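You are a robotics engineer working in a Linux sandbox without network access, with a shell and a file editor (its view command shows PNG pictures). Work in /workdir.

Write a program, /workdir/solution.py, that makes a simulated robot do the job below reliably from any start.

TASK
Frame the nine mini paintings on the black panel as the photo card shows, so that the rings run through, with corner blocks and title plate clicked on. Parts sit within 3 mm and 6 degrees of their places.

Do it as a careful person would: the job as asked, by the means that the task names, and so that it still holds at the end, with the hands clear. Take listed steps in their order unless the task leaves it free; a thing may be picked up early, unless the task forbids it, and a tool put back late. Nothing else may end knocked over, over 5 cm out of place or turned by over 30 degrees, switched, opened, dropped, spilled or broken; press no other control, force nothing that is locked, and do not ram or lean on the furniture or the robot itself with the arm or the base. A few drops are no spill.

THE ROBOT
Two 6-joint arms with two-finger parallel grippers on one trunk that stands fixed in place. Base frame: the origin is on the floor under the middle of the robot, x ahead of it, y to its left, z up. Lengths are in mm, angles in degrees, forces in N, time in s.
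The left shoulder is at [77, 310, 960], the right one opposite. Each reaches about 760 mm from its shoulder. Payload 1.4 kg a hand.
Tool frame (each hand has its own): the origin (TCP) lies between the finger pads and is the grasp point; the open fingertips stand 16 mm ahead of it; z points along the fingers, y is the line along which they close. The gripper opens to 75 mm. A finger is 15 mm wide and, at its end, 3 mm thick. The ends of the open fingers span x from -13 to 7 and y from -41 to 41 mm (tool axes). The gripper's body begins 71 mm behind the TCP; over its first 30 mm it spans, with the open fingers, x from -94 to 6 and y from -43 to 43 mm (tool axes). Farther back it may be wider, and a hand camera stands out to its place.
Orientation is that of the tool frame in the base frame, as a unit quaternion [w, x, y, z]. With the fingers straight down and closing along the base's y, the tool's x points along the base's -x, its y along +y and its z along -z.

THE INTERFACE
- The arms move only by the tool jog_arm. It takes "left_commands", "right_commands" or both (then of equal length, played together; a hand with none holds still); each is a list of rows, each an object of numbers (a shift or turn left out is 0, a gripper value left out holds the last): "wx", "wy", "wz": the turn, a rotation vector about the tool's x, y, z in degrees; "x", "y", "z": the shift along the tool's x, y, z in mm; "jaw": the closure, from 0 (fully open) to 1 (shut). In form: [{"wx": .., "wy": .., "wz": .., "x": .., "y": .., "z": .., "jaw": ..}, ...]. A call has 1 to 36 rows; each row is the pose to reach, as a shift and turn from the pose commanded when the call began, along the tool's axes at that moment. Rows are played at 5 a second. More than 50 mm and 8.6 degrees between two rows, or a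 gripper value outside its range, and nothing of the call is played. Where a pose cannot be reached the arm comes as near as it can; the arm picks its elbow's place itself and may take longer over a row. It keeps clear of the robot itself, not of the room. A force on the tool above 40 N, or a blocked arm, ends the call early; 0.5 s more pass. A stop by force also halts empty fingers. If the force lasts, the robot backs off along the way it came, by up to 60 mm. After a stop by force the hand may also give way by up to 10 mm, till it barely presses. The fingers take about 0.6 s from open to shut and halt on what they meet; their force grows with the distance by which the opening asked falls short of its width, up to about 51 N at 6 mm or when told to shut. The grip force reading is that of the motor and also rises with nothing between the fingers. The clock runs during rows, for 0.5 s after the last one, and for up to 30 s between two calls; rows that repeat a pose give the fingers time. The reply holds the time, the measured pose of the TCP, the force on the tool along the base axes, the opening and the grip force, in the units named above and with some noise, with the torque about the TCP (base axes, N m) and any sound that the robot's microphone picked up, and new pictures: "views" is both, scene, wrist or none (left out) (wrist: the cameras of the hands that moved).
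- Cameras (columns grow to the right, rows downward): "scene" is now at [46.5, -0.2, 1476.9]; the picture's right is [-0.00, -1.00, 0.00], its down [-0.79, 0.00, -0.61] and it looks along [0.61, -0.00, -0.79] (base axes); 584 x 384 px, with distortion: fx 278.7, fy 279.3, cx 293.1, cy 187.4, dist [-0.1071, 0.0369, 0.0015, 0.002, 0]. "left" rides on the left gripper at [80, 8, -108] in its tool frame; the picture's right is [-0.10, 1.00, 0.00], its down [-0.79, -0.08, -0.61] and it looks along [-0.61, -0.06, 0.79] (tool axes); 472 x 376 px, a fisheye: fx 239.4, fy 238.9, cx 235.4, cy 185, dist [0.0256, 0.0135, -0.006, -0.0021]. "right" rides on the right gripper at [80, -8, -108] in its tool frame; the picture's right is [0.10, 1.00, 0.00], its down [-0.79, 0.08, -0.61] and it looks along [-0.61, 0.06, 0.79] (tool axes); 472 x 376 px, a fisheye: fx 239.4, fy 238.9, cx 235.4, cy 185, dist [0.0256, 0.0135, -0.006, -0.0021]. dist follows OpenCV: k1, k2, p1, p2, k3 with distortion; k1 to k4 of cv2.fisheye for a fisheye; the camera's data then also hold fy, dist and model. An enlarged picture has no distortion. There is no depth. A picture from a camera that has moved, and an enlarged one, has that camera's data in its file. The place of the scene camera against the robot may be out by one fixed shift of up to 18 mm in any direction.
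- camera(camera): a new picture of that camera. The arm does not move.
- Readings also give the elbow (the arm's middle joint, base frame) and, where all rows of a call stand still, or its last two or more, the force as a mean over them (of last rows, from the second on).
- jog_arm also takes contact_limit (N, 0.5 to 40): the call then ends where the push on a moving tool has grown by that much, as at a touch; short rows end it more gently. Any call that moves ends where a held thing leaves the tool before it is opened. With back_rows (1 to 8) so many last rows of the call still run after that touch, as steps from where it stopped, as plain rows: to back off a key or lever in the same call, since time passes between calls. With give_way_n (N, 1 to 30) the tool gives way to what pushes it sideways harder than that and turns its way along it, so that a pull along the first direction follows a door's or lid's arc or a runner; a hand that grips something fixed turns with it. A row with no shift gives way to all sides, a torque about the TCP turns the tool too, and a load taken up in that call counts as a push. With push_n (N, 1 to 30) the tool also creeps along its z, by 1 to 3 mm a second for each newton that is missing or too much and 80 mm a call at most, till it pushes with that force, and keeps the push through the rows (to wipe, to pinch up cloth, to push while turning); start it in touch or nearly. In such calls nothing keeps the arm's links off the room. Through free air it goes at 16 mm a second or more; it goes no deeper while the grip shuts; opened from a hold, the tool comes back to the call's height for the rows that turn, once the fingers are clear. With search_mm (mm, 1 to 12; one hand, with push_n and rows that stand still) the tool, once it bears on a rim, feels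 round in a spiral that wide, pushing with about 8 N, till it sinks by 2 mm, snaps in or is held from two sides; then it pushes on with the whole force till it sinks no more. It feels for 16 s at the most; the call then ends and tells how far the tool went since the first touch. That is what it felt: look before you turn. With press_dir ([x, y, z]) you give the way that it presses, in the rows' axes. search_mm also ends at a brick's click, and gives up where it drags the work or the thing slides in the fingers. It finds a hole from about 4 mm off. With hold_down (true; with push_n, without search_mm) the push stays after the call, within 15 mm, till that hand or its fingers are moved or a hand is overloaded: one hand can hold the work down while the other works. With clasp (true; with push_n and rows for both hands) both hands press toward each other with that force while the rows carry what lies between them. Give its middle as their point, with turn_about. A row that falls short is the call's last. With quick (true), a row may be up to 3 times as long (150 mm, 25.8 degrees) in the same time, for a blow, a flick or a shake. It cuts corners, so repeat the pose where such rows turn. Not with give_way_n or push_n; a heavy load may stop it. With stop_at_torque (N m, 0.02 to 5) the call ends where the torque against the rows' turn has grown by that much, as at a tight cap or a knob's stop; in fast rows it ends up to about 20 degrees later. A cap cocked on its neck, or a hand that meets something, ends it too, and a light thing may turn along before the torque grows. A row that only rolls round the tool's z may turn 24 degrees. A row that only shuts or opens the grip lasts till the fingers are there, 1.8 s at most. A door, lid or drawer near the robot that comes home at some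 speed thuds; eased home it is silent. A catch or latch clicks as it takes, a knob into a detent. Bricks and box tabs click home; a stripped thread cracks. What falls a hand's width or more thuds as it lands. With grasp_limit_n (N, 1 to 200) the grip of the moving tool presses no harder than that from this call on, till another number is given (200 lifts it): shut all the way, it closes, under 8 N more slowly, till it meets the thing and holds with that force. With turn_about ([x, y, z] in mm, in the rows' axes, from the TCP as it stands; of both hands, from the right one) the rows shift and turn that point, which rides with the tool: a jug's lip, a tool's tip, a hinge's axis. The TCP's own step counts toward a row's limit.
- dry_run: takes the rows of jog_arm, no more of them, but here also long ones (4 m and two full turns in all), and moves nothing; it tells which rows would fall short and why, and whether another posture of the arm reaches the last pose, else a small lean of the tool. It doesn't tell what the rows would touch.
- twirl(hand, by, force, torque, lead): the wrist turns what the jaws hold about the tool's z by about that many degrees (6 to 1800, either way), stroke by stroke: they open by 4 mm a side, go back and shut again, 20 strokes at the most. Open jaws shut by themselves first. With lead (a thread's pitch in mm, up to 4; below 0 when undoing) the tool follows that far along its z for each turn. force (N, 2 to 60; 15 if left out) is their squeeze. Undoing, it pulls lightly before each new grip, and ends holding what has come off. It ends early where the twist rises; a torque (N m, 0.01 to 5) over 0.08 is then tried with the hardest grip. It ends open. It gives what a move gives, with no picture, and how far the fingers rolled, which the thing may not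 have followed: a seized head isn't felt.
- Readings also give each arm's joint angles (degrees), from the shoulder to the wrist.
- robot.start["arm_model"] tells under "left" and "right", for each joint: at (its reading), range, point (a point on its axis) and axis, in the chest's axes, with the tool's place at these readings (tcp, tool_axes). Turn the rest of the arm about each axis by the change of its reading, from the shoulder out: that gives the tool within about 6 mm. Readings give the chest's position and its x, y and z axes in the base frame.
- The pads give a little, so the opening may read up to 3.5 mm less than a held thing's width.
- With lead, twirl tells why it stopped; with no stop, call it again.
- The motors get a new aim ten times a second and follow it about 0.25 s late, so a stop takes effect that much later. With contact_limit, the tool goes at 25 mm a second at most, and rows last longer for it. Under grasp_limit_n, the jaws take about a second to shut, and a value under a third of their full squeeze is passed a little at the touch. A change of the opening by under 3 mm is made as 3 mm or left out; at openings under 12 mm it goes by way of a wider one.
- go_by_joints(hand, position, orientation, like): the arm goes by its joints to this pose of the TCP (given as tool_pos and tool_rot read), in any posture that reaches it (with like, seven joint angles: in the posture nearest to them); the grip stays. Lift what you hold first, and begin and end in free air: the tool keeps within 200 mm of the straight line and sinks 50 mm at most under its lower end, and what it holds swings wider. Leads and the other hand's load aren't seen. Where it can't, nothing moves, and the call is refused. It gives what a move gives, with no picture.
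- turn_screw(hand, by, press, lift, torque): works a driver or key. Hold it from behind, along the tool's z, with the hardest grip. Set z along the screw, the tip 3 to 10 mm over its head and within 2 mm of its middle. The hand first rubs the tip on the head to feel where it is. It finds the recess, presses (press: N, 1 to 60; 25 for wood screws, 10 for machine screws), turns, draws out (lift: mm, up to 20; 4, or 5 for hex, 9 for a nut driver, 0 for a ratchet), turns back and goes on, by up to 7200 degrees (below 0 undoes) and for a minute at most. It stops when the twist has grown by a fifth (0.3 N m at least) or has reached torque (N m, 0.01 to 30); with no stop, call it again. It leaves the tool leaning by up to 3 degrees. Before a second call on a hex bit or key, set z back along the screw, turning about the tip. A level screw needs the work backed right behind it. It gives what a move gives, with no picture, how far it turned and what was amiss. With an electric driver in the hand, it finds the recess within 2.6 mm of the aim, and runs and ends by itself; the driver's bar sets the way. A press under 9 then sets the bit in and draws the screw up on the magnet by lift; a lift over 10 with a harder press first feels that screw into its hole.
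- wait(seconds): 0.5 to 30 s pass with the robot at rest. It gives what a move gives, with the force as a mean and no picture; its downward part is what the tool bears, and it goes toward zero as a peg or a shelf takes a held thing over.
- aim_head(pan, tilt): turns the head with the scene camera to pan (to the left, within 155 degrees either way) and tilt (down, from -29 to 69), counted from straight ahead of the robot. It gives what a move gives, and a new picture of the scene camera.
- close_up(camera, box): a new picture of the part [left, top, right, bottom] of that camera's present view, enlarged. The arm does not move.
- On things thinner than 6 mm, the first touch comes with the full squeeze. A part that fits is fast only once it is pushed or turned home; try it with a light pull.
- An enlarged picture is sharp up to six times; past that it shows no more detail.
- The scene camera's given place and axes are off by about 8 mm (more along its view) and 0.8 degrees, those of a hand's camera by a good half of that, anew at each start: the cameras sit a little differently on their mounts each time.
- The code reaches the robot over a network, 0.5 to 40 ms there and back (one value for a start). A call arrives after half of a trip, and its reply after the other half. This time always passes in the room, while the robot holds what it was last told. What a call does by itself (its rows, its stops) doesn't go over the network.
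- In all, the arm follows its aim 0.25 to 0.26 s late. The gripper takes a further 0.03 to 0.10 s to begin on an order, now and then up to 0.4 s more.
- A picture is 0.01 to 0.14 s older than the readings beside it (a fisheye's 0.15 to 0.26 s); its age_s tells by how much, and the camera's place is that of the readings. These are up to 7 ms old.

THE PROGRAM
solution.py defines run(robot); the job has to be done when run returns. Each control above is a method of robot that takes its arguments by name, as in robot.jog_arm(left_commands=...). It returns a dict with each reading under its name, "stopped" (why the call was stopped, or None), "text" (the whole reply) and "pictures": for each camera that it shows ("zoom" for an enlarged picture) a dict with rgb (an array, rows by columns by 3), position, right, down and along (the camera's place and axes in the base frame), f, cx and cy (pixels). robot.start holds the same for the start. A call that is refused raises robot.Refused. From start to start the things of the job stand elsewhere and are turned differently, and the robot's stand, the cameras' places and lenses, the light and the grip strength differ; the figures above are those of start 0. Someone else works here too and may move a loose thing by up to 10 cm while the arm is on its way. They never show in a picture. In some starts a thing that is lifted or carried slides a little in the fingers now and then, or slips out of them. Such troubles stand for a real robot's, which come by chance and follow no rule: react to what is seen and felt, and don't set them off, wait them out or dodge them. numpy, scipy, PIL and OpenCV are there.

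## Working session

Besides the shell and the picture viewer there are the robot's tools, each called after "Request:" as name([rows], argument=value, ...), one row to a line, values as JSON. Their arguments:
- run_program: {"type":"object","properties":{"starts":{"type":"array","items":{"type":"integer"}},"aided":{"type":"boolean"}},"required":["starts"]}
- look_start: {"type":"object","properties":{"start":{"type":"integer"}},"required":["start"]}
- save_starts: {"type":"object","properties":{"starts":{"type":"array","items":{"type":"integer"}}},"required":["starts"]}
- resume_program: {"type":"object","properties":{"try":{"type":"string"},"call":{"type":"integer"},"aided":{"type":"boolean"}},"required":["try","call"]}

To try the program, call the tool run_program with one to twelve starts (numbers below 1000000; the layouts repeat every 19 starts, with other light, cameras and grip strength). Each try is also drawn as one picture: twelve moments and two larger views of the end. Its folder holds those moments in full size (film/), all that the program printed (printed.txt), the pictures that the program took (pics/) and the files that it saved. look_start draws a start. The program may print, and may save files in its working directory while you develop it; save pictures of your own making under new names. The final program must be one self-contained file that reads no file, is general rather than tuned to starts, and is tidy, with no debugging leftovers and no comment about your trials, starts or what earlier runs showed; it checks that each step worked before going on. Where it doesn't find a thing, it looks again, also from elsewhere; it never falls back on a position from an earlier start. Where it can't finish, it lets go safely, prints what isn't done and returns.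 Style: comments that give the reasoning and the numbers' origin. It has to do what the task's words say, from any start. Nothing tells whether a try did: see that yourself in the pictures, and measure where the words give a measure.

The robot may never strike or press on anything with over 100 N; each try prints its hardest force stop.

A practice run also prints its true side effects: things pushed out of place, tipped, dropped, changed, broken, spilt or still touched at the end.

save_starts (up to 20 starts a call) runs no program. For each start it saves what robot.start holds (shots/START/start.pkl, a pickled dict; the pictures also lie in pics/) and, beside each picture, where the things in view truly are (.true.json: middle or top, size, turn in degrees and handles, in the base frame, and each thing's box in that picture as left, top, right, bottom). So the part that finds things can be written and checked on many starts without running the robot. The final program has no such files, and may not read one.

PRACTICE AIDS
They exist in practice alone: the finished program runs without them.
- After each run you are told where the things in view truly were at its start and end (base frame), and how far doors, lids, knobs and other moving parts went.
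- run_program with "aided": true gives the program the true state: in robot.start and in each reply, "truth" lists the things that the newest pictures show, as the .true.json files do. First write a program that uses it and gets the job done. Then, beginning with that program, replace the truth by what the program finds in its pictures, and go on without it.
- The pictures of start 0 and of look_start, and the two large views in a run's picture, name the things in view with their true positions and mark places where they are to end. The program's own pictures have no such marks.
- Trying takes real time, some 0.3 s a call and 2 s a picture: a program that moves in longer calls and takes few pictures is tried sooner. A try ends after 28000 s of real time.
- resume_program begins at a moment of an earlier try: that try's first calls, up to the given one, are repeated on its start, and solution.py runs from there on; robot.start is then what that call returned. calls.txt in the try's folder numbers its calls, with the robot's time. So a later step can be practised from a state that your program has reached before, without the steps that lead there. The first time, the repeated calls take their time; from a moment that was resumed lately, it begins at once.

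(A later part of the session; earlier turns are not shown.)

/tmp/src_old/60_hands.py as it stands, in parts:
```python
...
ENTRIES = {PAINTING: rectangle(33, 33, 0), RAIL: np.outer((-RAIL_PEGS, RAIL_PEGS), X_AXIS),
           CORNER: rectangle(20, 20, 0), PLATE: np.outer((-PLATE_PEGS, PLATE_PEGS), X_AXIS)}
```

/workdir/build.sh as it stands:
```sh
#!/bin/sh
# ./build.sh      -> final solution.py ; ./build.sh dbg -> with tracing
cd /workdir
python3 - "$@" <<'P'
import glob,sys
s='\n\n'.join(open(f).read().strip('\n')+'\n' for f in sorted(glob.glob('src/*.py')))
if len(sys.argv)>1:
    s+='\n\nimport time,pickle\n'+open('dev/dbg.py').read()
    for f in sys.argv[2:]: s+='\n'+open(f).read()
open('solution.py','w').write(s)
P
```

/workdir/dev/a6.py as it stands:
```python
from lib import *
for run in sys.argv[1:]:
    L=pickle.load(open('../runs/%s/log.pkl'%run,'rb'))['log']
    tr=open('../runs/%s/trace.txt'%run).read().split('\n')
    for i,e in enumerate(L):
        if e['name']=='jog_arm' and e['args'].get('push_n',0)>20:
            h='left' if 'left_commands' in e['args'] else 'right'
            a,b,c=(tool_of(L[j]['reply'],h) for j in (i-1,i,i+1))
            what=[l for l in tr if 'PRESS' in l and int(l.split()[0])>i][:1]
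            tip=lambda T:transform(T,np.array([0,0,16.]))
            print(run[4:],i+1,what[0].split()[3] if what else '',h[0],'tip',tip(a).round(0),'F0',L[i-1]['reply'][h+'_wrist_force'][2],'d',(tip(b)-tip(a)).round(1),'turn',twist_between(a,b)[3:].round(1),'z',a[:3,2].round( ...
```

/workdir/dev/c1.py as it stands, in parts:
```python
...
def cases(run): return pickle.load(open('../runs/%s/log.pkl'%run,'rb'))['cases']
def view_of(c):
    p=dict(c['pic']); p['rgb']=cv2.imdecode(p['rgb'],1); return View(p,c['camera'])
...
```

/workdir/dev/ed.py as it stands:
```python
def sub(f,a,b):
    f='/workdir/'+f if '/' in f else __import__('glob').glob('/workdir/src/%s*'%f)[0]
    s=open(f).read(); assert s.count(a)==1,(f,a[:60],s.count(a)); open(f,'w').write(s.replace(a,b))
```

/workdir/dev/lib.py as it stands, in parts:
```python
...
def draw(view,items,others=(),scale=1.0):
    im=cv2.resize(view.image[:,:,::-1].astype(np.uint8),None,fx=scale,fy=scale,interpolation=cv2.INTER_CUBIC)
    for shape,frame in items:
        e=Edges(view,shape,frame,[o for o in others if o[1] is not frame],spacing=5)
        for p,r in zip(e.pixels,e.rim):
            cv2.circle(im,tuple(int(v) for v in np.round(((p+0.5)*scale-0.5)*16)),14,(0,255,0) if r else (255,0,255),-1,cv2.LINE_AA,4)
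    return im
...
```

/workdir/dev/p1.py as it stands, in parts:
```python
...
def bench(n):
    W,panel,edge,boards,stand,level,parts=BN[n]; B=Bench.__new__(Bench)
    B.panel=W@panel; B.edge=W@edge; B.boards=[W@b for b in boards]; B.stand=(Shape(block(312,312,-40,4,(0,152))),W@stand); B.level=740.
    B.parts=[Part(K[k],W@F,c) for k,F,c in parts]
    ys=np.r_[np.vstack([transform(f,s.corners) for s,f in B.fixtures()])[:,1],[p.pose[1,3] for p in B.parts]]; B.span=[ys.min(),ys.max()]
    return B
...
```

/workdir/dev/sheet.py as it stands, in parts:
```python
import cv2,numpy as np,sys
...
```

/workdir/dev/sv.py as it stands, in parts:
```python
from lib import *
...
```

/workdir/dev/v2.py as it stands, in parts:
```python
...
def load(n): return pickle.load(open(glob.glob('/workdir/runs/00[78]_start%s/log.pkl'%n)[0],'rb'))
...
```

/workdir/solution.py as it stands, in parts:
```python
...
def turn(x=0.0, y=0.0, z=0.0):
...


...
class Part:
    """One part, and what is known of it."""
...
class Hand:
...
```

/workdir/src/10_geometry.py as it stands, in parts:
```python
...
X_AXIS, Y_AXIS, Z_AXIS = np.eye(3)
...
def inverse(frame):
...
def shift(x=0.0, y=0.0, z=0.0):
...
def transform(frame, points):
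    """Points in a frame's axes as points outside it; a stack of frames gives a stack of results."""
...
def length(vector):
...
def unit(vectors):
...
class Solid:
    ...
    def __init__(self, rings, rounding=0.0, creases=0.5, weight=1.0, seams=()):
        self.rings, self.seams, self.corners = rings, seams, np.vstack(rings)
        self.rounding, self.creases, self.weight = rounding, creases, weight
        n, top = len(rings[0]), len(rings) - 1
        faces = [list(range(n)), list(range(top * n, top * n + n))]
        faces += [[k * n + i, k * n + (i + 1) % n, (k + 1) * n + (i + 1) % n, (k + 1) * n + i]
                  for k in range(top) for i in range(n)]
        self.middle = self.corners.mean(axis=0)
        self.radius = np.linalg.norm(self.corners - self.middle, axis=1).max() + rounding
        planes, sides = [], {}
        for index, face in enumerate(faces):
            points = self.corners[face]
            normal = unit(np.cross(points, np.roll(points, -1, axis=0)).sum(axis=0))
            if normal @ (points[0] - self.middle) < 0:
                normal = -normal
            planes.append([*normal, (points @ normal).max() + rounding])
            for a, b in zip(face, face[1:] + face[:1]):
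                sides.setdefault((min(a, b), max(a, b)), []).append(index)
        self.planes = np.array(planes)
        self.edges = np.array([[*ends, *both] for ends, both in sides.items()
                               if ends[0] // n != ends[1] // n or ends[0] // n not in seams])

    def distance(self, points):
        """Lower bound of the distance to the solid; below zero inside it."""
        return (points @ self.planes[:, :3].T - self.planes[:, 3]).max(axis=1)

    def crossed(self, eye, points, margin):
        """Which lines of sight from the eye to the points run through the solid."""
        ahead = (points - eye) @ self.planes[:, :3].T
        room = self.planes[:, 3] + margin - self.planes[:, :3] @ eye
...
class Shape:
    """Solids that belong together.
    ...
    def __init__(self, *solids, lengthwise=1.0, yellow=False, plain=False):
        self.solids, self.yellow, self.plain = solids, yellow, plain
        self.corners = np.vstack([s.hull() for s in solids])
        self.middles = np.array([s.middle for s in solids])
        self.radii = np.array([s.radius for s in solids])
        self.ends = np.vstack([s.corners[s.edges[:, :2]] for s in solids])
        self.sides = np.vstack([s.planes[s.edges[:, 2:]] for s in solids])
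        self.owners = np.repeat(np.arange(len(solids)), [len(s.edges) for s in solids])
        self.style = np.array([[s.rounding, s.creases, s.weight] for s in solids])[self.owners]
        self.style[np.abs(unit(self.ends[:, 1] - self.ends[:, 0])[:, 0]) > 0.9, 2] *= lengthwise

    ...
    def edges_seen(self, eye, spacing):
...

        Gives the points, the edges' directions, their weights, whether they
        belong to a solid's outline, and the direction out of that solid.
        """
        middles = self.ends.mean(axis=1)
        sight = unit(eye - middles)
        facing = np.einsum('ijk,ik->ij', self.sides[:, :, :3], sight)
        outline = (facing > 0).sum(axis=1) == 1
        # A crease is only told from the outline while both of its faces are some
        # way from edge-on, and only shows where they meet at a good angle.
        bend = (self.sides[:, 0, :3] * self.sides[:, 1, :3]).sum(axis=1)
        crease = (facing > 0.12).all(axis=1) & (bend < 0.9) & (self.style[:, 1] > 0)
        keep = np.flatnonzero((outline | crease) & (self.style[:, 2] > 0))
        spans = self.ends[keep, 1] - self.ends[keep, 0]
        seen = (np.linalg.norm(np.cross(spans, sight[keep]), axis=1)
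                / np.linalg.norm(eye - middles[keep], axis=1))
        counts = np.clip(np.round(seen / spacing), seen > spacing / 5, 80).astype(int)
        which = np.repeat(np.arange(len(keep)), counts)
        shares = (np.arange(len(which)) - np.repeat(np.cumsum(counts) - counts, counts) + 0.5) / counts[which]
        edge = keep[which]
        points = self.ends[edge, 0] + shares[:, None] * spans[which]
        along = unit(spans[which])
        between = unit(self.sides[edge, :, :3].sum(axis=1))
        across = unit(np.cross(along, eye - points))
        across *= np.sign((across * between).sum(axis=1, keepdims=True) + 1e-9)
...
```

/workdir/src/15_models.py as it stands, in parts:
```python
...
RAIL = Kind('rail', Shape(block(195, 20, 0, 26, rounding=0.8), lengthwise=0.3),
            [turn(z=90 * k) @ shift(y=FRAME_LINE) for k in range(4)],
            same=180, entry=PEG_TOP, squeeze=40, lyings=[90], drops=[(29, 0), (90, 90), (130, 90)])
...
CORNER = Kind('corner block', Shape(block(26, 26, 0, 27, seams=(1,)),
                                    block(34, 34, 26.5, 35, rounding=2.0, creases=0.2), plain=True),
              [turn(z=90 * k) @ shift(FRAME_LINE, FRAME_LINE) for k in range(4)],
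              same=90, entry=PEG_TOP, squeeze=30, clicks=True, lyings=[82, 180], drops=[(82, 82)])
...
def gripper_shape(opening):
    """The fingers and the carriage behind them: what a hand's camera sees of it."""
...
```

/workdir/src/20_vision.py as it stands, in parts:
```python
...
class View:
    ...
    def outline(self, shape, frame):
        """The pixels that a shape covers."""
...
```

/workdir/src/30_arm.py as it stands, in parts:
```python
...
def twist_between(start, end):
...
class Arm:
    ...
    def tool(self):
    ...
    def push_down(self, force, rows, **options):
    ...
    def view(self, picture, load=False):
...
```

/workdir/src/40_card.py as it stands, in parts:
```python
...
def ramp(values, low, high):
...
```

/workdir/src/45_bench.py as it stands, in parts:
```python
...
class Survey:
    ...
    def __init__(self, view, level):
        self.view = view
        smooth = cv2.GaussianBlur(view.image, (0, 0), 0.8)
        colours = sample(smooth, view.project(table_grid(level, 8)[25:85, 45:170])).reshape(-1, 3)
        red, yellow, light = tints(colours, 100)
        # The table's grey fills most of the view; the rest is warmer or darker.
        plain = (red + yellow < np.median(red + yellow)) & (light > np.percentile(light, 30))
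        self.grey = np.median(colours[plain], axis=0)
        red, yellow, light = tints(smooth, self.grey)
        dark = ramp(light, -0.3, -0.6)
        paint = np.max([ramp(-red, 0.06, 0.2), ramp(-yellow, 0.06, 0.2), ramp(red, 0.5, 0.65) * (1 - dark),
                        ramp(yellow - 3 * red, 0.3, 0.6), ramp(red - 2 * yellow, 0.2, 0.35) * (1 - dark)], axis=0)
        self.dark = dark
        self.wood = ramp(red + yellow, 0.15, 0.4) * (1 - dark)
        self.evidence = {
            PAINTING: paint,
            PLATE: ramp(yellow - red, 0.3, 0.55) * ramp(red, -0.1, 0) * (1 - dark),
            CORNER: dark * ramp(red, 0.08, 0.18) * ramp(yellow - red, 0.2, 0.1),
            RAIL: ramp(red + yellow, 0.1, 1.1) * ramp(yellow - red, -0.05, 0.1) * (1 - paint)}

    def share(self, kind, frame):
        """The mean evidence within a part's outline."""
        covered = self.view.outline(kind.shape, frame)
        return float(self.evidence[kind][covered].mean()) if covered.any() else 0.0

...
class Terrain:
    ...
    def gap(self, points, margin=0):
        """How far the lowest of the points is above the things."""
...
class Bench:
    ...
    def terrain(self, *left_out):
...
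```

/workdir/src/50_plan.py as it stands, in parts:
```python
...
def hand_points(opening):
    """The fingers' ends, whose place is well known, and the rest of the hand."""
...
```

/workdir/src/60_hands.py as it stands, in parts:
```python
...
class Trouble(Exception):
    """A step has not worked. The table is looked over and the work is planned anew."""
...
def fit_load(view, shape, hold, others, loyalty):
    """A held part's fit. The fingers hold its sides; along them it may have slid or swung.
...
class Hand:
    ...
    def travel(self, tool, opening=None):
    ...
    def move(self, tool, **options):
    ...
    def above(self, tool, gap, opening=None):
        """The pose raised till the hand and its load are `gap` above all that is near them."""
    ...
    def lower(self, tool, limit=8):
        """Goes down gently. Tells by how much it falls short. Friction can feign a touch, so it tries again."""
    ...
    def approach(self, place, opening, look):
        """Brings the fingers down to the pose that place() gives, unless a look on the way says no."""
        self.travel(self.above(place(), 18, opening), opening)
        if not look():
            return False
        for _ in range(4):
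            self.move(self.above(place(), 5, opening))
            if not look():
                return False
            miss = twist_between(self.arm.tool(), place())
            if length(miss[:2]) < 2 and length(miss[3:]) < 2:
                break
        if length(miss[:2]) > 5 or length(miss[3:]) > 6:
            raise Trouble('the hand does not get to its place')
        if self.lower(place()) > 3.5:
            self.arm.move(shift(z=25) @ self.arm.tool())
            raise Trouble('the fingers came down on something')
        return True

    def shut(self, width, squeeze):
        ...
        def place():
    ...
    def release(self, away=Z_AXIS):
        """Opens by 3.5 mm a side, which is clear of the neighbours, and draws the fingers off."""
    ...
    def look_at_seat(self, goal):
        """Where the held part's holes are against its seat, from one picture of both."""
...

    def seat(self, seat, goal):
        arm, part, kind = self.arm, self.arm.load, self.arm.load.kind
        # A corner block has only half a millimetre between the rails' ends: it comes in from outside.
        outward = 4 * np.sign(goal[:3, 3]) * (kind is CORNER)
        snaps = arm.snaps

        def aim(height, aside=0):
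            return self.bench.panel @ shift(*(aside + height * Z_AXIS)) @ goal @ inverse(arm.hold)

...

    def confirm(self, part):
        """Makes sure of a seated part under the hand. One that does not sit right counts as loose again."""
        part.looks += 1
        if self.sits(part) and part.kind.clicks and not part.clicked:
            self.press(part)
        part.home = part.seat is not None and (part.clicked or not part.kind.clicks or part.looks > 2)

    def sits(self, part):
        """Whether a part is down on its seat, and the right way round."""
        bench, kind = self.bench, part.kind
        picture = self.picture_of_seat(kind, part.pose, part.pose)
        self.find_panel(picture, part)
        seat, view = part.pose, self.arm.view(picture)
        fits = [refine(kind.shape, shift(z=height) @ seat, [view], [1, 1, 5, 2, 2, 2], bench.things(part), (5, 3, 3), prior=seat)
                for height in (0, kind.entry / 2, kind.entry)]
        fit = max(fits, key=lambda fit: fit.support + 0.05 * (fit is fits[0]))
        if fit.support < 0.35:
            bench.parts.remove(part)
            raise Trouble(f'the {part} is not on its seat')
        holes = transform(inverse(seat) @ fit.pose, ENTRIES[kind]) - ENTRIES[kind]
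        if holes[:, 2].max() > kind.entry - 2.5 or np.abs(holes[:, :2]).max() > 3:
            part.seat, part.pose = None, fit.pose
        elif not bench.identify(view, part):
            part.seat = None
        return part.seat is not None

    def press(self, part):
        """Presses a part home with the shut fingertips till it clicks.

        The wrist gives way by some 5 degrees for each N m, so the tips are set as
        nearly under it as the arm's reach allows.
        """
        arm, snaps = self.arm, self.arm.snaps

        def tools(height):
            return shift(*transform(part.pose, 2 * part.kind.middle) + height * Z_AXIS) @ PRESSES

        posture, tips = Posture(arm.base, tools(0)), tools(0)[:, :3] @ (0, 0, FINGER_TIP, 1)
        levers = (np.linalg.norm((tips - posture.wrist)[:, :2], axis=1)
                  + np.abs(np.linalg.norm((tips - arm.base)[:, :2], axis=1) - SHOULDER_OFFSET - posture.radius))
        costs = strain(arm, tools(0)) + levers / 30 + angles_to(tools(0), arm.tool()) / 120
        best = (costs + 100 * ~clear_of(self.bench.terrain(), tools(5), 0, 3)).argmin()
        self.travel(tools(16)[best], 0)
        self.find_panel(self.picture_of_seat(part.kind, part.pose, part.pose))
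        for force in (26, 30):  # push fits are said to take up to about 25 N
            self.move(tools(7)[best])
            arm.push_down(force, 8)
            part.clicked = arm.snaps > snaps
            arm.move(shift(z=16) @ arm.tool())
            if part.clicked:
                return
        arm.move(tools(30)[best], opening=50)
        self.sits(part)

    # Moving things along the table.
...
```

View /workdir/view/a.jpg

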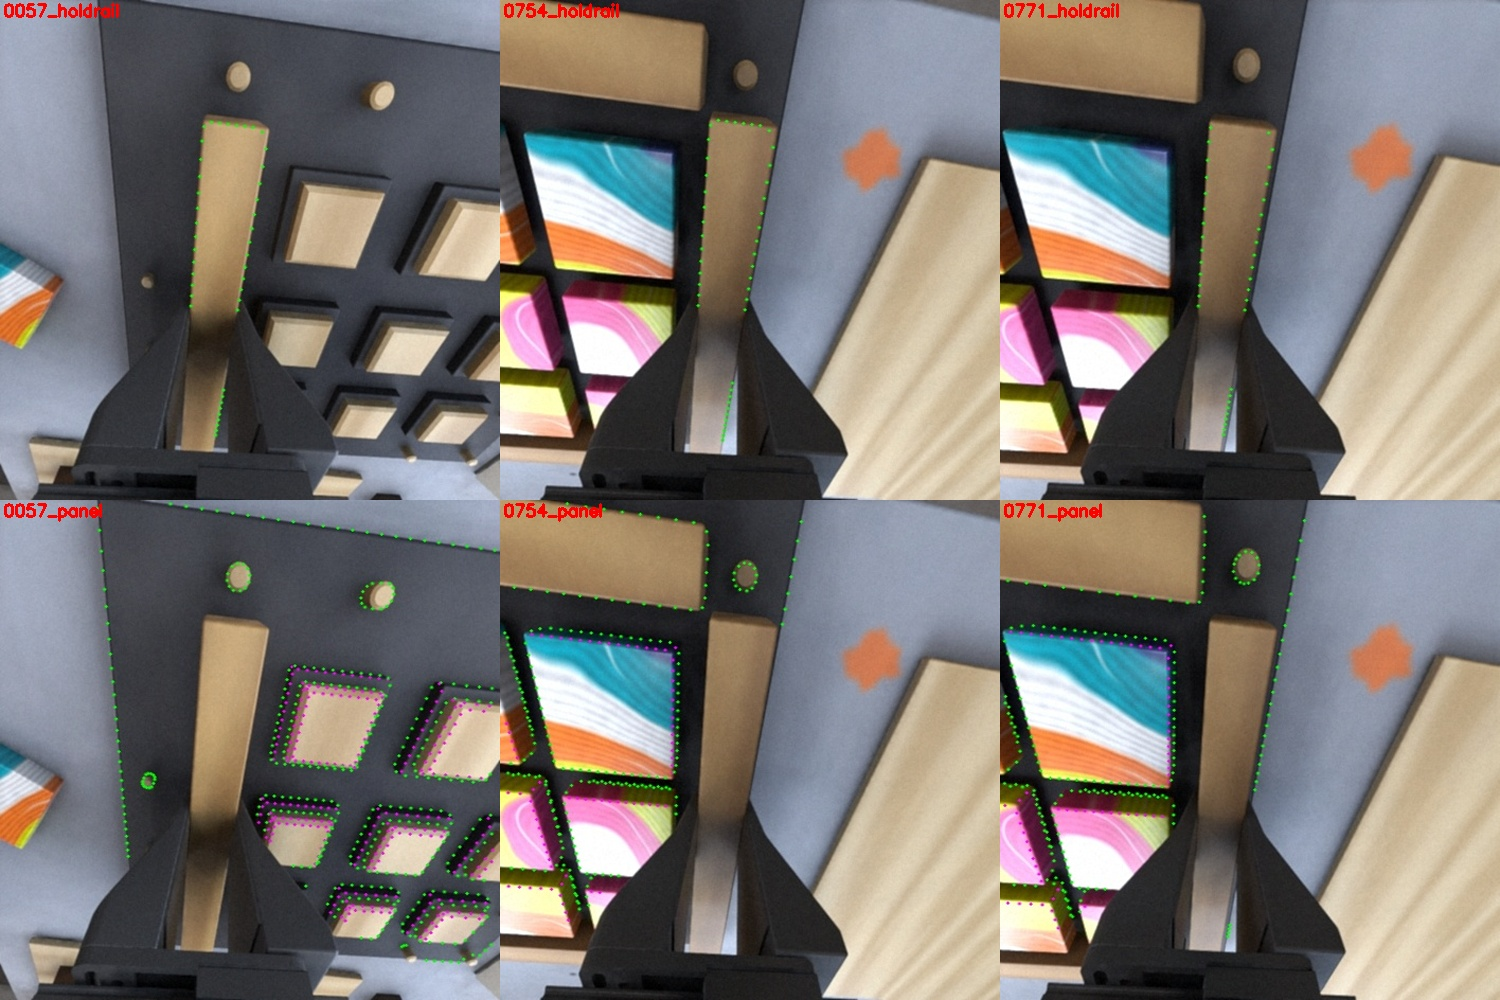

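```bash
cd /workdir/dev; cp -r ../src ../dev/src_bak_017; python3 - <<'E'
from ed import sub
# creases
sub('10','''        self.edges = np.array([[*ends, *both] for ends, both in sides.items()
                               if ends[0] // n != ends[1] // n or ends[0] // n not in seams])
''','''        self.edges = np.array([[*ends, *both] for ends, both in sides.items()
                               if ends[0] // n != ends[1] // n or ends[0] // n not in seams])
        self.faces = faces

    def breadths(self):
        """How far the two faces at each edge reach from it."""
        starts, ends = self.corners[self.edges[:, 0]], self.corners[self.edges[:, 1]]
        offsets = self.centres[self.edges[:, 2:]] - starts[:, None]
        return 2 * np.linalg.norm(np.cross(offsets, unit(ends - starts)[:, None]), axis=2)
''')
sub('10','''        self.faces = faces
''','''        self.centres = np.array([self.corners[face].mean(axis=0) for face in faces])
''')
sub('10','''        self.owners = np.repeat(''','''        self.breadths = np.vstack([s.breadths() for s in solids])
        self.owners = np.repeat(''')
sub('10','''        # A crease is only told from the outline while both of its faces are some
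        # way from edge-on, and only shows where they meet at a good angle.
        bend = (self.sides[:, 0, :3] * self.sides[:, 1, :3]).sum(axis=1)
        crease = (facing > 0.12).all(axis=1) & (bend < 0.9) & (self.style[:, 1] > 0)
''','''        # A crease is only told from the outline while both of its faces are some way from
        # edge-on or look a few pixels wide, and only shows where they meet at a good angle.
        ranges = np.linalg.norm(eye - middles, axis=1)
        wide = (facing > 0.12) | (facing * self.breadths > 0.5 * spacing * ranges[:, None])
        bend = (self.sides[:, 0, :3] * self.sides[:, 1, :3]).sum(axis=1)
        crease = wide.all(axis=1) & (bend < 0.9) & (self.style[:, 1] > 0)
''')
sub('10','''        seen = (np.linalg.norm(np.cross(spans, sight[keep]), axis=1)
                / np.linalg.norm(eye - middles[keep], axis=1))
''','''        seen = np.linalg.norm(np.cross(spans, sight[keep]), axis=1) / ranges[keep]
''')
# plate share
sub('45','''        """The mean evidence within a part's outline."""
        covered = self.view.outline(kind.shape, frame)
''','''        """The mean evidence within the outline of a part's topmost solid."""
        covered = self.view.outline(Shape(kind.shape.solids[-1]), frame)
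''')
sub('45','ramp(yellow - red, 0.3, 0.55)','ramp(yellow - red, 0.28, 0.52)')
E
cat c1.py; cat lib.py | head -40
```

```text
from lib import *
def cases(run): return pickle.load(open('../runs/%s/log.pkl'%run,'rb'))['cases']
def view_of(c):
    p=dict(c['pic']); p['rgb']=cv2.imdecode(p['rgb'],1); return View(p,c['camera'])
def crop(v,shape,frame,size=700,overlay=False,pad=25):
    px=v.project(transform(frame,shape.corners)); lo=np.maximum(px.min(0)-pad,0).astype(int); hi=(px.max(0)+pad).astype(int)
    s=size/max(hi-lo)
    im=draw(v,[(shape,frame)] if overlay else [],scale=s)
    lo=(lo*s).astype(int);hi=(hi*s).astype(int)
    return im[lo[1]:hi[1],lo[0]:hi[0]]
def row(ims):
    h=max(i.shape[0] for i in ims); return np.hstack([np.pad(i,((0,h-i.shape[0]),(0,4),(0,0))) for i in ims])
if __name__=='__main__':
    C=[c for c in cases(sys.argv[1]) if 'titl' in c['tag'] and c['call'] in map(int,sys.argv[2:])]
    a=row([crop(view_of(c),PLATE.shape,c['pose']) for c in C]); b=row([crop(view_of(c),PLATE.shape,c['pose'],overlay=True) for c in C])
    cv2.imwrite('../view/a.jpg',np.vstack([a,b]))
    for c in C: print(c['call'],c['tag'],c['support'],(inverse(c['pose'])@c['camera'])[:3,3],c['pic']['f'])
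import glob,pickle,json,sys,time
for _f in sorted(glob.glob('/workdir/src/*.py')):
    exec(compile(open(_f).read(),_f,'exec'))
from sheet import sheet
np.set_printoptions(suppress=True,linewidth=170,precision=2)
def draw(view,items,others=(),scale=1.0):
    im=cv2.resize(view.image[:,:,::-1].astype(np.uint8),None,fx=scale,fy=scale,interpolation=cv2.INTER_CUBIC)
    for shape,frame in items:
        e=Edges(view,shape,frame,[o for o in others if o[1] is not frame],spacing=5)
        for p,r in zip(e.pixels,e.rim):
            cv2.circle(im,tuple(int(v) for v in np.round(((p+0.5)*scale-0.5)*16)),14,(0,255,0) if r else (255,0,255),-1,cv2.LINE_AA,4)
    return im
def tool_of(r,h):
    q=r[h+'_tool_rot']
    return pose(Rotation.from_quat([q[1],q[2],q[3],q[0]]).as_matrix(),r[h+'_tool_pos'])
```

```bash
cd /workdir/dev; cat > h5.py <<'E'
from c1 import *
ims=[]
for run in ('016_start47','016_start39','016_start50','016_start52','015_start40'):
    last=-99
    for c in cases(run):
        if c['tag']!='holdrail': continue
        v=view_of(c); op=min(c['opening'].values(),key=lambda w:abs(w-20)); v.screens=[(gripper_shape(op),inverse(v.camera),1.5)]
        f=fit_load(v,RAIL.shape,c['pose'],[],0)
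        d=twist_between(np.eye(4),inverse(c['pose'])@f.pose)
        print('\n' if c['call']-last>12 else '',run[-2:] if c['call']-last>12 else '',c['call'],'cx%.0f'%(inverse(c['pose'])@c['camera'])[0,3],'%.2f>%.2f'%(c['support'],f.support),'x%.1f z%.1f |'%(d[0],d[2]),end='')
        last=c['call']
        if run[-2:]=='47' and c['call'] in(57,754): ims.append(draw(v,[(RAIL.shape,f.pose)],scale=1.5)[100:400,250:550])
cv2.imwrite('../view/a.jpg',np.hstack(ims))
E
python3 h5.py
```

```text
 47 47 cx108 0.84>0.87 x2.6 z-0.6 |  50 cx108 0.85>0.94 x2.7 z-0.1 |  53 cx108 0.85>0.95 x2.6 z0.2 |  57 cx108 0.88>0.95 x2.1 z0.2 |  60 cx108 0.84>0.94 x2.0 z0.8 |  64 cx108 0.86>0.96 x2.1 z0.6 |  67 cx108 0.85>0.94 x2.0 z0.8 |
 47 82 cx128 0.90>0.90 x0.0 z0.1 |  85 cx127 0.85>0.86 x0.1 z0.3 |  88 cx127 0.81>0.85 x0.1 z0.2 |  91 cx127 0.72>0.74 x0.0 z-0.4 |
 47 632 cx138 0.86>0.87 x0.1 z0.3 |  635 cx144 0.94>0.95 x0.1 z0.5 |  638 cx144 0.93>0.95 x0.1 z0.5 |  641 cx144 0.80>0.85 x-0.2 z0.9 |
 47 717 cx220 0.83>0.84 x-0.0 z-0.0 |  720 cx220 0.79>0.80 x0.0 z-0.1 |
 47 734 cx107 0.80>0.89 x2.5 z-0.7 |  737 cx107 0.74>0.90 x2.7 z1.1 |  740 cx107 0.77>0.90 x2.6 z0.2 |  743 cx107 0.76>0.88 x2.6 z0.2 |  746 cx108 0.85>0.89 x2.6 z-0.4 |  749 cx108 0.85>0.91 x2.6 z-0.3 |  754 cx108 0.75>0.89 x2.7 z-0.2 |  757 cx108 0.80>0.88 x2.8 z1.0 |  761 cx108 0.78>0.87 x2.8 z0.9 |  764 cx108 0.76>0.89 x2.8 z1.2 |  768 cx108 0.81>0.88 x2.8 z-0.2 |  771 cx108 0.75>0.84 x2.6 z0.5 |
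 39 93 cx-139 0.89>0.92 x-0.6 z0.5 |  96 cx-139 0.86>0.89 x-0.1 z0.0 |  99 cx-138 0.93>0.94 x-0.0 z0.2 |  102 cx-138 0.91>0.92 x-0.1 z0.2 |  105 cx-138 0.87>0.93 x0.1 z0.5 |
 39 120 cx138 0.87>0.87 x0.0 z0.0 |  123 cx138 0.79>0.85 x0.2 z0.3 |  126 cx138 0.77>0.83 x0.2 z0.3 |  129 cx139 0.79>0.79 x-0.0 z0.4 |
 39 180 cx-98 0.85>0.88 x-0.1 z0.5 |  183 cx-98 0.88>0.90 x-0.1 z-0.1 |
 39 198 cx171 0.82>0.84 x-0.0 z-0.0 |  201 cx171 0.81>0.83 x0.5 z0.3 |  204 cx171 0.79>0.80 x0.3 z0.0 |  207 cx171 0.78>0.79 x0.3 z0.0 |  210 cx171 0.77>0.76 x0.2 z0.0 |  213 cx171 0.75>0.76 x0.2 z-0.1 |  216 cx171 0.76>0.76 x0.3 z0.1 |  219 cx171 0.77>0.78 x0.1 z0.4 |
 39 613 cx155 0.67>0.69 x-0.3 z-0.0 |  616 cx156 0.80>0.81 x0.0 z0.1 |
 39 637 cx98 0.79>0.80 x-1.0 z-0.1 |  640 cx98 0.82>0.88 x0.0 z-0.5 |  643 cx98 0.88>0.93 x-0.0 z-0.3 |  646 cx98 0.89>0.94 x-0.4 z0.9 |
 50 41 cx-104 0.80>0.88 x2.6 z0.4 |  44 cx-104 0.92>0.93 x-0.2 z-0.1 |  47 cx-104 0.90>0.92 x-0.2 z-0.1 |  50 cx-104 0.89>0.91 x-0.2 z-0.0 |  53 cx-104 0.89>0.91 x-0.1 z0.1 |
 50 101 cx-134 0.86>0.86 x0.1 z-0.1 |  104 cx-134 0.86>0.88 x-0.3 z0.3 |  107 cx-134 0.88>0.90 x-0.2 z0.2 |  110 cx-134 0.74>0.79 x-0.7 z0.7 |
 50 158 cx-190 0.80>0.81 x0.0 z-0.0 |  161 cx-190 0.82>0.83 x-0.4 z0.1 |  164 cx-190 0.80>0.81 x0.1 z-0.1 |  167 cx-190 0.77>0.78 x-0.2 z0.0 |  170 cx-190 0.78>0.79 x0.1 z-0.0 |  173 cx-190 0.74>0.71 x-0.3 z0.1 |
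 50 595 cx-103 0.86>0.93 x0.0 z0.5 |  598 cx-103 0.85>0.93 x-1.9 z-1.2 |
 50 613 cx-193 0.77>0.78 x0.6 z-0.2 |  616 cx-193 0.81>0.89 x-0.4 z-0.2 |  619 cx-193 0.84>0.90 x-0.7 z0.1 |  622 cx-193 0.67>0.64 x-0.4 z0.0 |
 52 41 cx-103 0.84>0.87 x-0.1 z-0.6 |  44 cx-104 0.89>0.92 x-0.1 z-0.1 |  47 cx-104 0.86>0.89 x-0.1 z0.1 |  50 cx-104 0.85>0.89 x-0.1 z-0.1 |  53 cx-104 0.84>0.87 x-0.0 z0.2 |
 52 68 cx-113 0.81>0.84 x-0.1 z0.3 |  71 cx-113 0.90>0.92 x-0.1 z0.0 |  74 cx-113 0.88>0.91 x-0.1 z-0.1 |  77 cx-113 0.86>0.89 x0.0 z-0.3 |
 52 126 cx-177 0.87>0.89 x-0.1 z0.1 |  129 cx-177 0.76>0.82 x0.3 z-0.2 |  132 cx-177 0.73>0.82 x0.6 z-0.3 |  135 cx-177 0.73>0.80 x0.6 z-0.3 |  138 cx-177 0.69>0.73 x0.7 z-0.5 |
 52 477 cx-128 0.85>0.83 x-0.0 z0.0 |  480 cx-128 0.90>0.93 x-0.2 z0.1 |  483 cx-128 0.86>0.88 x-0.1 z0.1 |  486 cx-128 0.75>0.77 x-0.0 z0.4 |Traceback (most recent call last):
  File "/workdir/dev/h5.py", line 5, in <module>
    for c in cases(run):
             ~~~~~^^^^^
  File "/workdir/dev/c1.py", line 2, in cases
    def cases(run): return pickle.load(open('../runs/%s/log.pkl'%run,'rb'))['cases']
                                       ~~~~^^^^^^^^^^^^^^^^^^^^^^^^^^^^^^^
FileNotFoundError: [Errno 2] No such file or directory: '../runs/015_start40/log.pkl'
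```

View /workdir/view/a.jpg

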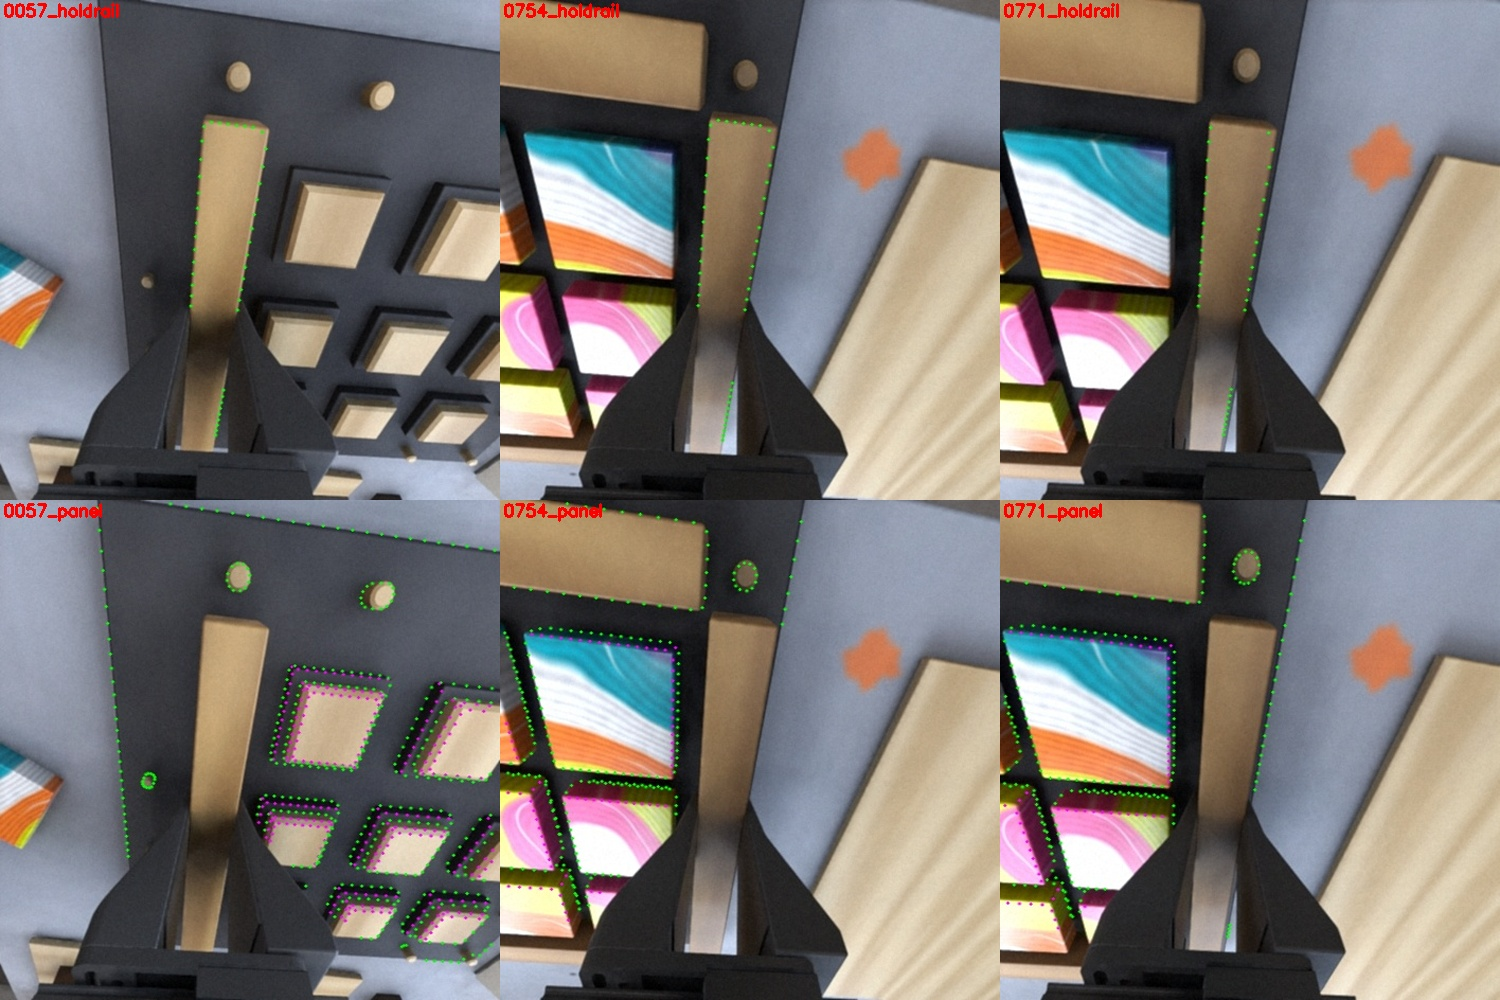

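```bash
cd /workdir/dev; python3 - <<'E'
from ed import sub
s=open('../src/60_hands.py').read()
a=s.index('    def seat(self, seat, goal):'); b=s.index('    def confirm(self, part):')
new='''    def aim(self, goal, offset):
        """The tool pose that puts the held part at this offset from its seat."""
        return self.bench.panel @ goal @ shift(*offset) @ inverse(self.arm.hold)

    def line_up(self, goal, offset):
        """Brings the held part 3 mm over its pegs, whose chamfers take up about 1.5 mm of error."""
        kind = self.arm.load.kind
        for _ in range(5):
            self.move(self.aim(goal, offset + (kind.entry + 3) * Z_AXIS), step=12)
            miss = self.look_at_seat(goal) - ENTRIES[kind] - offset
            error = np.linalg.norm(miss[:, :2], axis=1).max()
            if error < 1.1 and np.ptp(miss[:, 2]) < 1.5:
                break
        if error > 3.5:
            raise Trouble(f'the {self.arm.load} cannot be brought over its seat')

    def next_offset(self, goal, misses):
        """Where to try next, after the part has stood on its pegs at these offsets.

        There its height is known. If it was seen at another, it is likely to be off along
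        the line of sight, which is also the way in which one picture is least sure.
        """
        eye = (inverse(self.bench.panel @ goal) @ self.arm.tool() @ self.arm.mount)[:3, 3]
        likely = eye / length(eye) * np.clip(np.mean(misses, axis=0)[2] - self.arm.load.kind.entry, -3, 3)
        steps = np.array(list(itertools.product(np.arange(-5, 5.1, 0.5), np.arange(-5, 5.1, 0.5), [0])))
        tried = np.linalg.norm((likely + steps[:, None] - misses)[..., :2], axis=2).min(axis=1) < 1.8
        costs = np.linalg.norm(steps, axis=1) + 0.7 * np.abs(steps @ unit(np.cross(Z_AXIS, eye))) + 100 * tried
        return likely + steps[costs.argmin()]

    def seat(self, seat, goal):
        arm, part, kind = self.arm, self.arm.load, self.arm.load.kind
        # A corner block has only half a millimetre between the rails' ends: it comes in from outside.
        outward = 4 * np.sign(goal[:3, 3]) @ goal[:3, :3] * (kind is CORNER)
        snaps, offset, misses, drop = arm.snaps, np.zeros(3), [], -1.0
        self.travel(self.above(self.aim(goal, outward), 18))
        self.look_at_seat(goal)
        if kind is CORNER:
            self.move(self.aim(goal, outward + (kind.entry + 5) * Z_AXIS), step=8)
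            self.look_at_seat(goal)
            # The fingertips come down on the rails first, and the block falls the rest of the way.
            drop = max(0.0, -self.bench.terrain().gap(transform(self.aim(goal, offset), hand_points(34)[0])))
            if drop > kind.entry - 4:
                raise Trouble(f'the {part} is held too deep to get onto its peg')
        while True:
            self.line_up(goal, offset)
            self.lower(self.aim(goal, offset + drop * Z_AXIS))
            holes = self.look_at_seat(goal) - ENTRIES[kind]
            # A gentle descent ends about 2 mm short. The limit is halfway from there to the pegs' tops.
            if holes[:, 2].max() - offset[2] < (drop + 2.5 + kind.entry) / 2:
                break
            misses.append(holes.mean(axis=0))
            offset = self.next_offset(goal, misses)
            self.move(shift(z=12) @ arm.tool(), step=4)
            if len(misses) == 5:
                raise Trouble(f'the {part} does not go onto its seat')
        self.release()
        part.seat, part.pose, part.clicked = seat, self.bench.panel @ goal, arm.snaps > snaps
        self.confirm(part)

'''
open('../src/60_hands.py','w').write(s[:a]+new+s[b:])
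sub('60','''        if self.lower(place()) > 3.5:
            self.arm.move(shift(z=25) @ self.arm.tool())
            raise Trouble('the fingers came down on something')
        return True
''','''        for _ in range(3):  # the joints' friction leaves the hand up to 4 mm too high or too low
            short = self.lower(place())
            if abs(short) < 1.5:
                break
        if short > 3.5:
            self.arm.move(shift(z=25) @ self.arm.tool(), step=8)
            raise Trouble('the fingers came down on something')
        return True
''')
sub('60','''            self.move(self.above(place(), 5, opening))
''','''            self.move(self.above(place(), 5, opening), step=12)
''')
sub('60','''        if holes[:, 2].max() > kind.entry - 2.5 or np.abs(holes[:, :2]).max() > 3:
            part.seat''','''        # A press would tip over a part that is not on its pegs, so before one the fit has to be good.
        doubtful = kind.clicks and not part.clicked and fit.support < 0.48
        if doubtful or holes[:, 2].max() > kind.entry - 2.5 or np.abs(holes[:, :2]).max() > 3:
            part.seat''')
sub('60','''        for force in (26, 30):  # push fits are said to take up to about 25 N
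            self.move(tools(7)[best])
            arm.push_down(force, 8)
            part.clicked = arm.snaps > snaps
            arm.move(shift(z=16) @ arm.tool())
            if part.clicked:
                return
        arm.move(tools(30)[best], opening=50)
        self.sits(part)
''','''        self.move(tools(7)[best], step=5)
        arm.push_down(26 if part.looks < 2 else 30, 8)  # push fits are said to take up to about 25 N
        part.clicked = arm.snaps > snaps
        arm.move(shift(z=28) @ arm.tool(), step=7)
''')
E
grep -n "def confirm" -A8 ../src/60_hands.py; grep -n "def revisit" -A10 ../src/70_job.py; python3 a6.py 016_start39 016_start50 | head -30
```

```text
361:    def confirm(self, part):
362-        """Makes sure of a seated part under the hand. One that does not sit right counts as loose again."""
363-        part.looks += 1
364-        if self.sits(part) and part.kind.clicks and not part.clicked:
365-            self.press(part)
366-        part.home = part.seat is not None and (part.clicked or not part.kind.clicks or part.looks > 2)
367-
368-    def sits(self, part):
369-        """Whether a part is down on its seat, and the right way round."""
54:    def revisit(self, part):
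55-        """Takes a hand to a seated part that is in doubt."""
56-        costs, _, frame = min(Planner(self.bench, self.arms).seating(part.kind, part.seat), key=lambda way: way[0].min())
57-        part.home = costs.min() == np.inf
58-        if not part.home:
59-            arm, index = np.unravel_index(costs.argmin(), costs.shape)
60-            hand, grasp = self.hand_of(self.arms[arm]), GRASPS[part.kind][index]
61-            hand.travel(hand.above(self.bench.panel @ frame @ grasp.frame, 14, grasp.width + 15), grasp.width + 15)
62-            hand.confirm(part)
63-
64-    def slide_panel(self, station):
start39 81 title r tip [417. 134. 779.] F0 0.8 d [ -1.   -1.2 -10.7] turn [-0.1  0.1 -0.2] z [ 0.13  0.35 -0.93] Fz [-2.5, -3.8, 23.9] up 4 snap t2.1
start39 168 corner r tip [451.  18. 799.] F0 0.3 d [ -1.3  -0.1 -10.8] turn [0.2 0.3 0.3] z [ 0.22 -0.   -0.97] Fz [0.3, -2.0, 25.3] up 4 snap t2.1
start39 277 corner l tip [460. 226. 796.] F0 1.6 d [-1.4 -0.5 -8.7] turn [-0.   0.3 -0.1] z [ 0.13  0.26 -0.96] Fz [-0.9, 0.3, 24.8] up 5 snap t2.2
start39 689 corner r tip [546.  10. 799.] F0 0.7 d [-0.7 -0.4 -7.7] turn [-0.  -0.   0.1] z [ 0.44  0.1  -0.89] Fz [-6.2, -3.0, 24.5] up 3 snap t2.2
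start39 750 corner l tip [554. 218. 797.] F0 -0.3 d [ -2.1   0.3 -10.7] turn [ 0.4 -0.3 -0.2] z [ 0.11  0.26 -0.96] Fz [-2.3, 0.4, 25.3] up 4 snap t2.1
start50 89 title r tip [379.  23. 773.] F0 -0.3 d [ -0.7  -0.8 -11.6] turn [-0.4  0.1 -0.1] z [-0.02  0.15 -0.99] Fz [-2.5, -0.7, 27.2] up 4 snap t2.1
start50 146 corner r tip [423. -82. 793.] F0 0.1 d [-0.2 -0.6 -7.9] turn [-0.3 -0.2 -0.1] z [-0.16  0.21 -0.96] Fz [-1.2, -0.6, 25.7] up 4 snap t2.1
start50 277 corner r tip [404. 141. 795.] F0 0.6 d [-2.   0.3 -9.1] turn [0.7 0.6 0.4] z [ 0.27  0.12 -0.95] Fz [-5.3, -7.2, 24.7] up 4 snap t2.1
start50 667 corner r tip [573. -51. 795.] F0 0.1 d [ -1.   -0.4 -12. ] turn [-0.2  0.3  0.1] z [ 0.38  0.1  -0.92] Fz [-8.0, -4.0, 25.2] up 4 snap t2.1
start50 805 corner l tip [545. 165. 795.] F0 0.0 d [ -0.8   0.2 -10.2] turn [ 0.1 -0.  -0.5] z [ 0.08  0.25 -0.96] Fz [-1.3, 1.2, 24.0] up 4 snap t2.2
```

```bash
cd /workdir; ./build.sh dbg; python3 -m pyflakes solution.py 2>&1 | head; python3 -c "
import solution as s, numpy as np
class A: pass
h=s.Hand.__new__(s.Hand); h.bench=A(); h.bench.panel=np.eye(4); h.arm=A(); h.arm.tool=lambda: s.shift(108,0,137); h.arm.mount=np.eye(4); h.arm.load=s.Part(s.RAIL,np.eye(4))
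m=[np.array([0.2,0.1,11.4])]
for i in range(5):
    o=h.next_offset(np.eye(4),m); print(o); m.append(np.r_[o[:2],11.4])
print(4*np.sign((s.CORNER.seats[1]@s.turn(z=90))[:3,3])@(s.CORNER.seats[1]@s.turn(z=90))[:3,:3], [x[:3,3] for x in s.CORNER.seats])
"; rm -f trace.txt; cd dev; python3 t2.py 11 4 14 | cut -c1-170
```

```text
python3.13: No module named pyflakes
[-1.6  0.  -0.2]
[ 2.4  0.  -0.2]
[ 1.4 -1.5 -0.2]
[ 1.4  1.5 -0.2]
[-0.6 -2.  -0.2]
[ 4. -4.  0.] [array([111., 111.,   0.]), array([-111.,  111.,    0.]), array([-111., -111.,    0.]), array([ 111., -111.,    0.])]
11 0.79 edge 299 2 18 pain d1 t1 rail d1 t0 corn d1 t0 012345678 yaw 1 0.82/0.30 0.62/0.09 0.93/0.18 0.73/0.38 (array([ 686., -391.,  746.]), -95, 0) 5s
4 0.77 edge 299 2 18 pain d2 t3 rail d1 t0 corn d1 t0 012345678 yaw 2 0.73/0.34 0.81/0.18 0.94/0.27 0.87/0.47 (array([ 344., -111.,  746.]), 101, 0) 5s
14 0.81 edge 249 2 18 pain d1 t2 rail d1 t1 corn d1 t0 012345678 yaw 1 0.86/0.28 0.84/0.19 0.93/0.23 0.66/0.37 (array([ 632., -480.,  746.]), 4, 0) 6s
```

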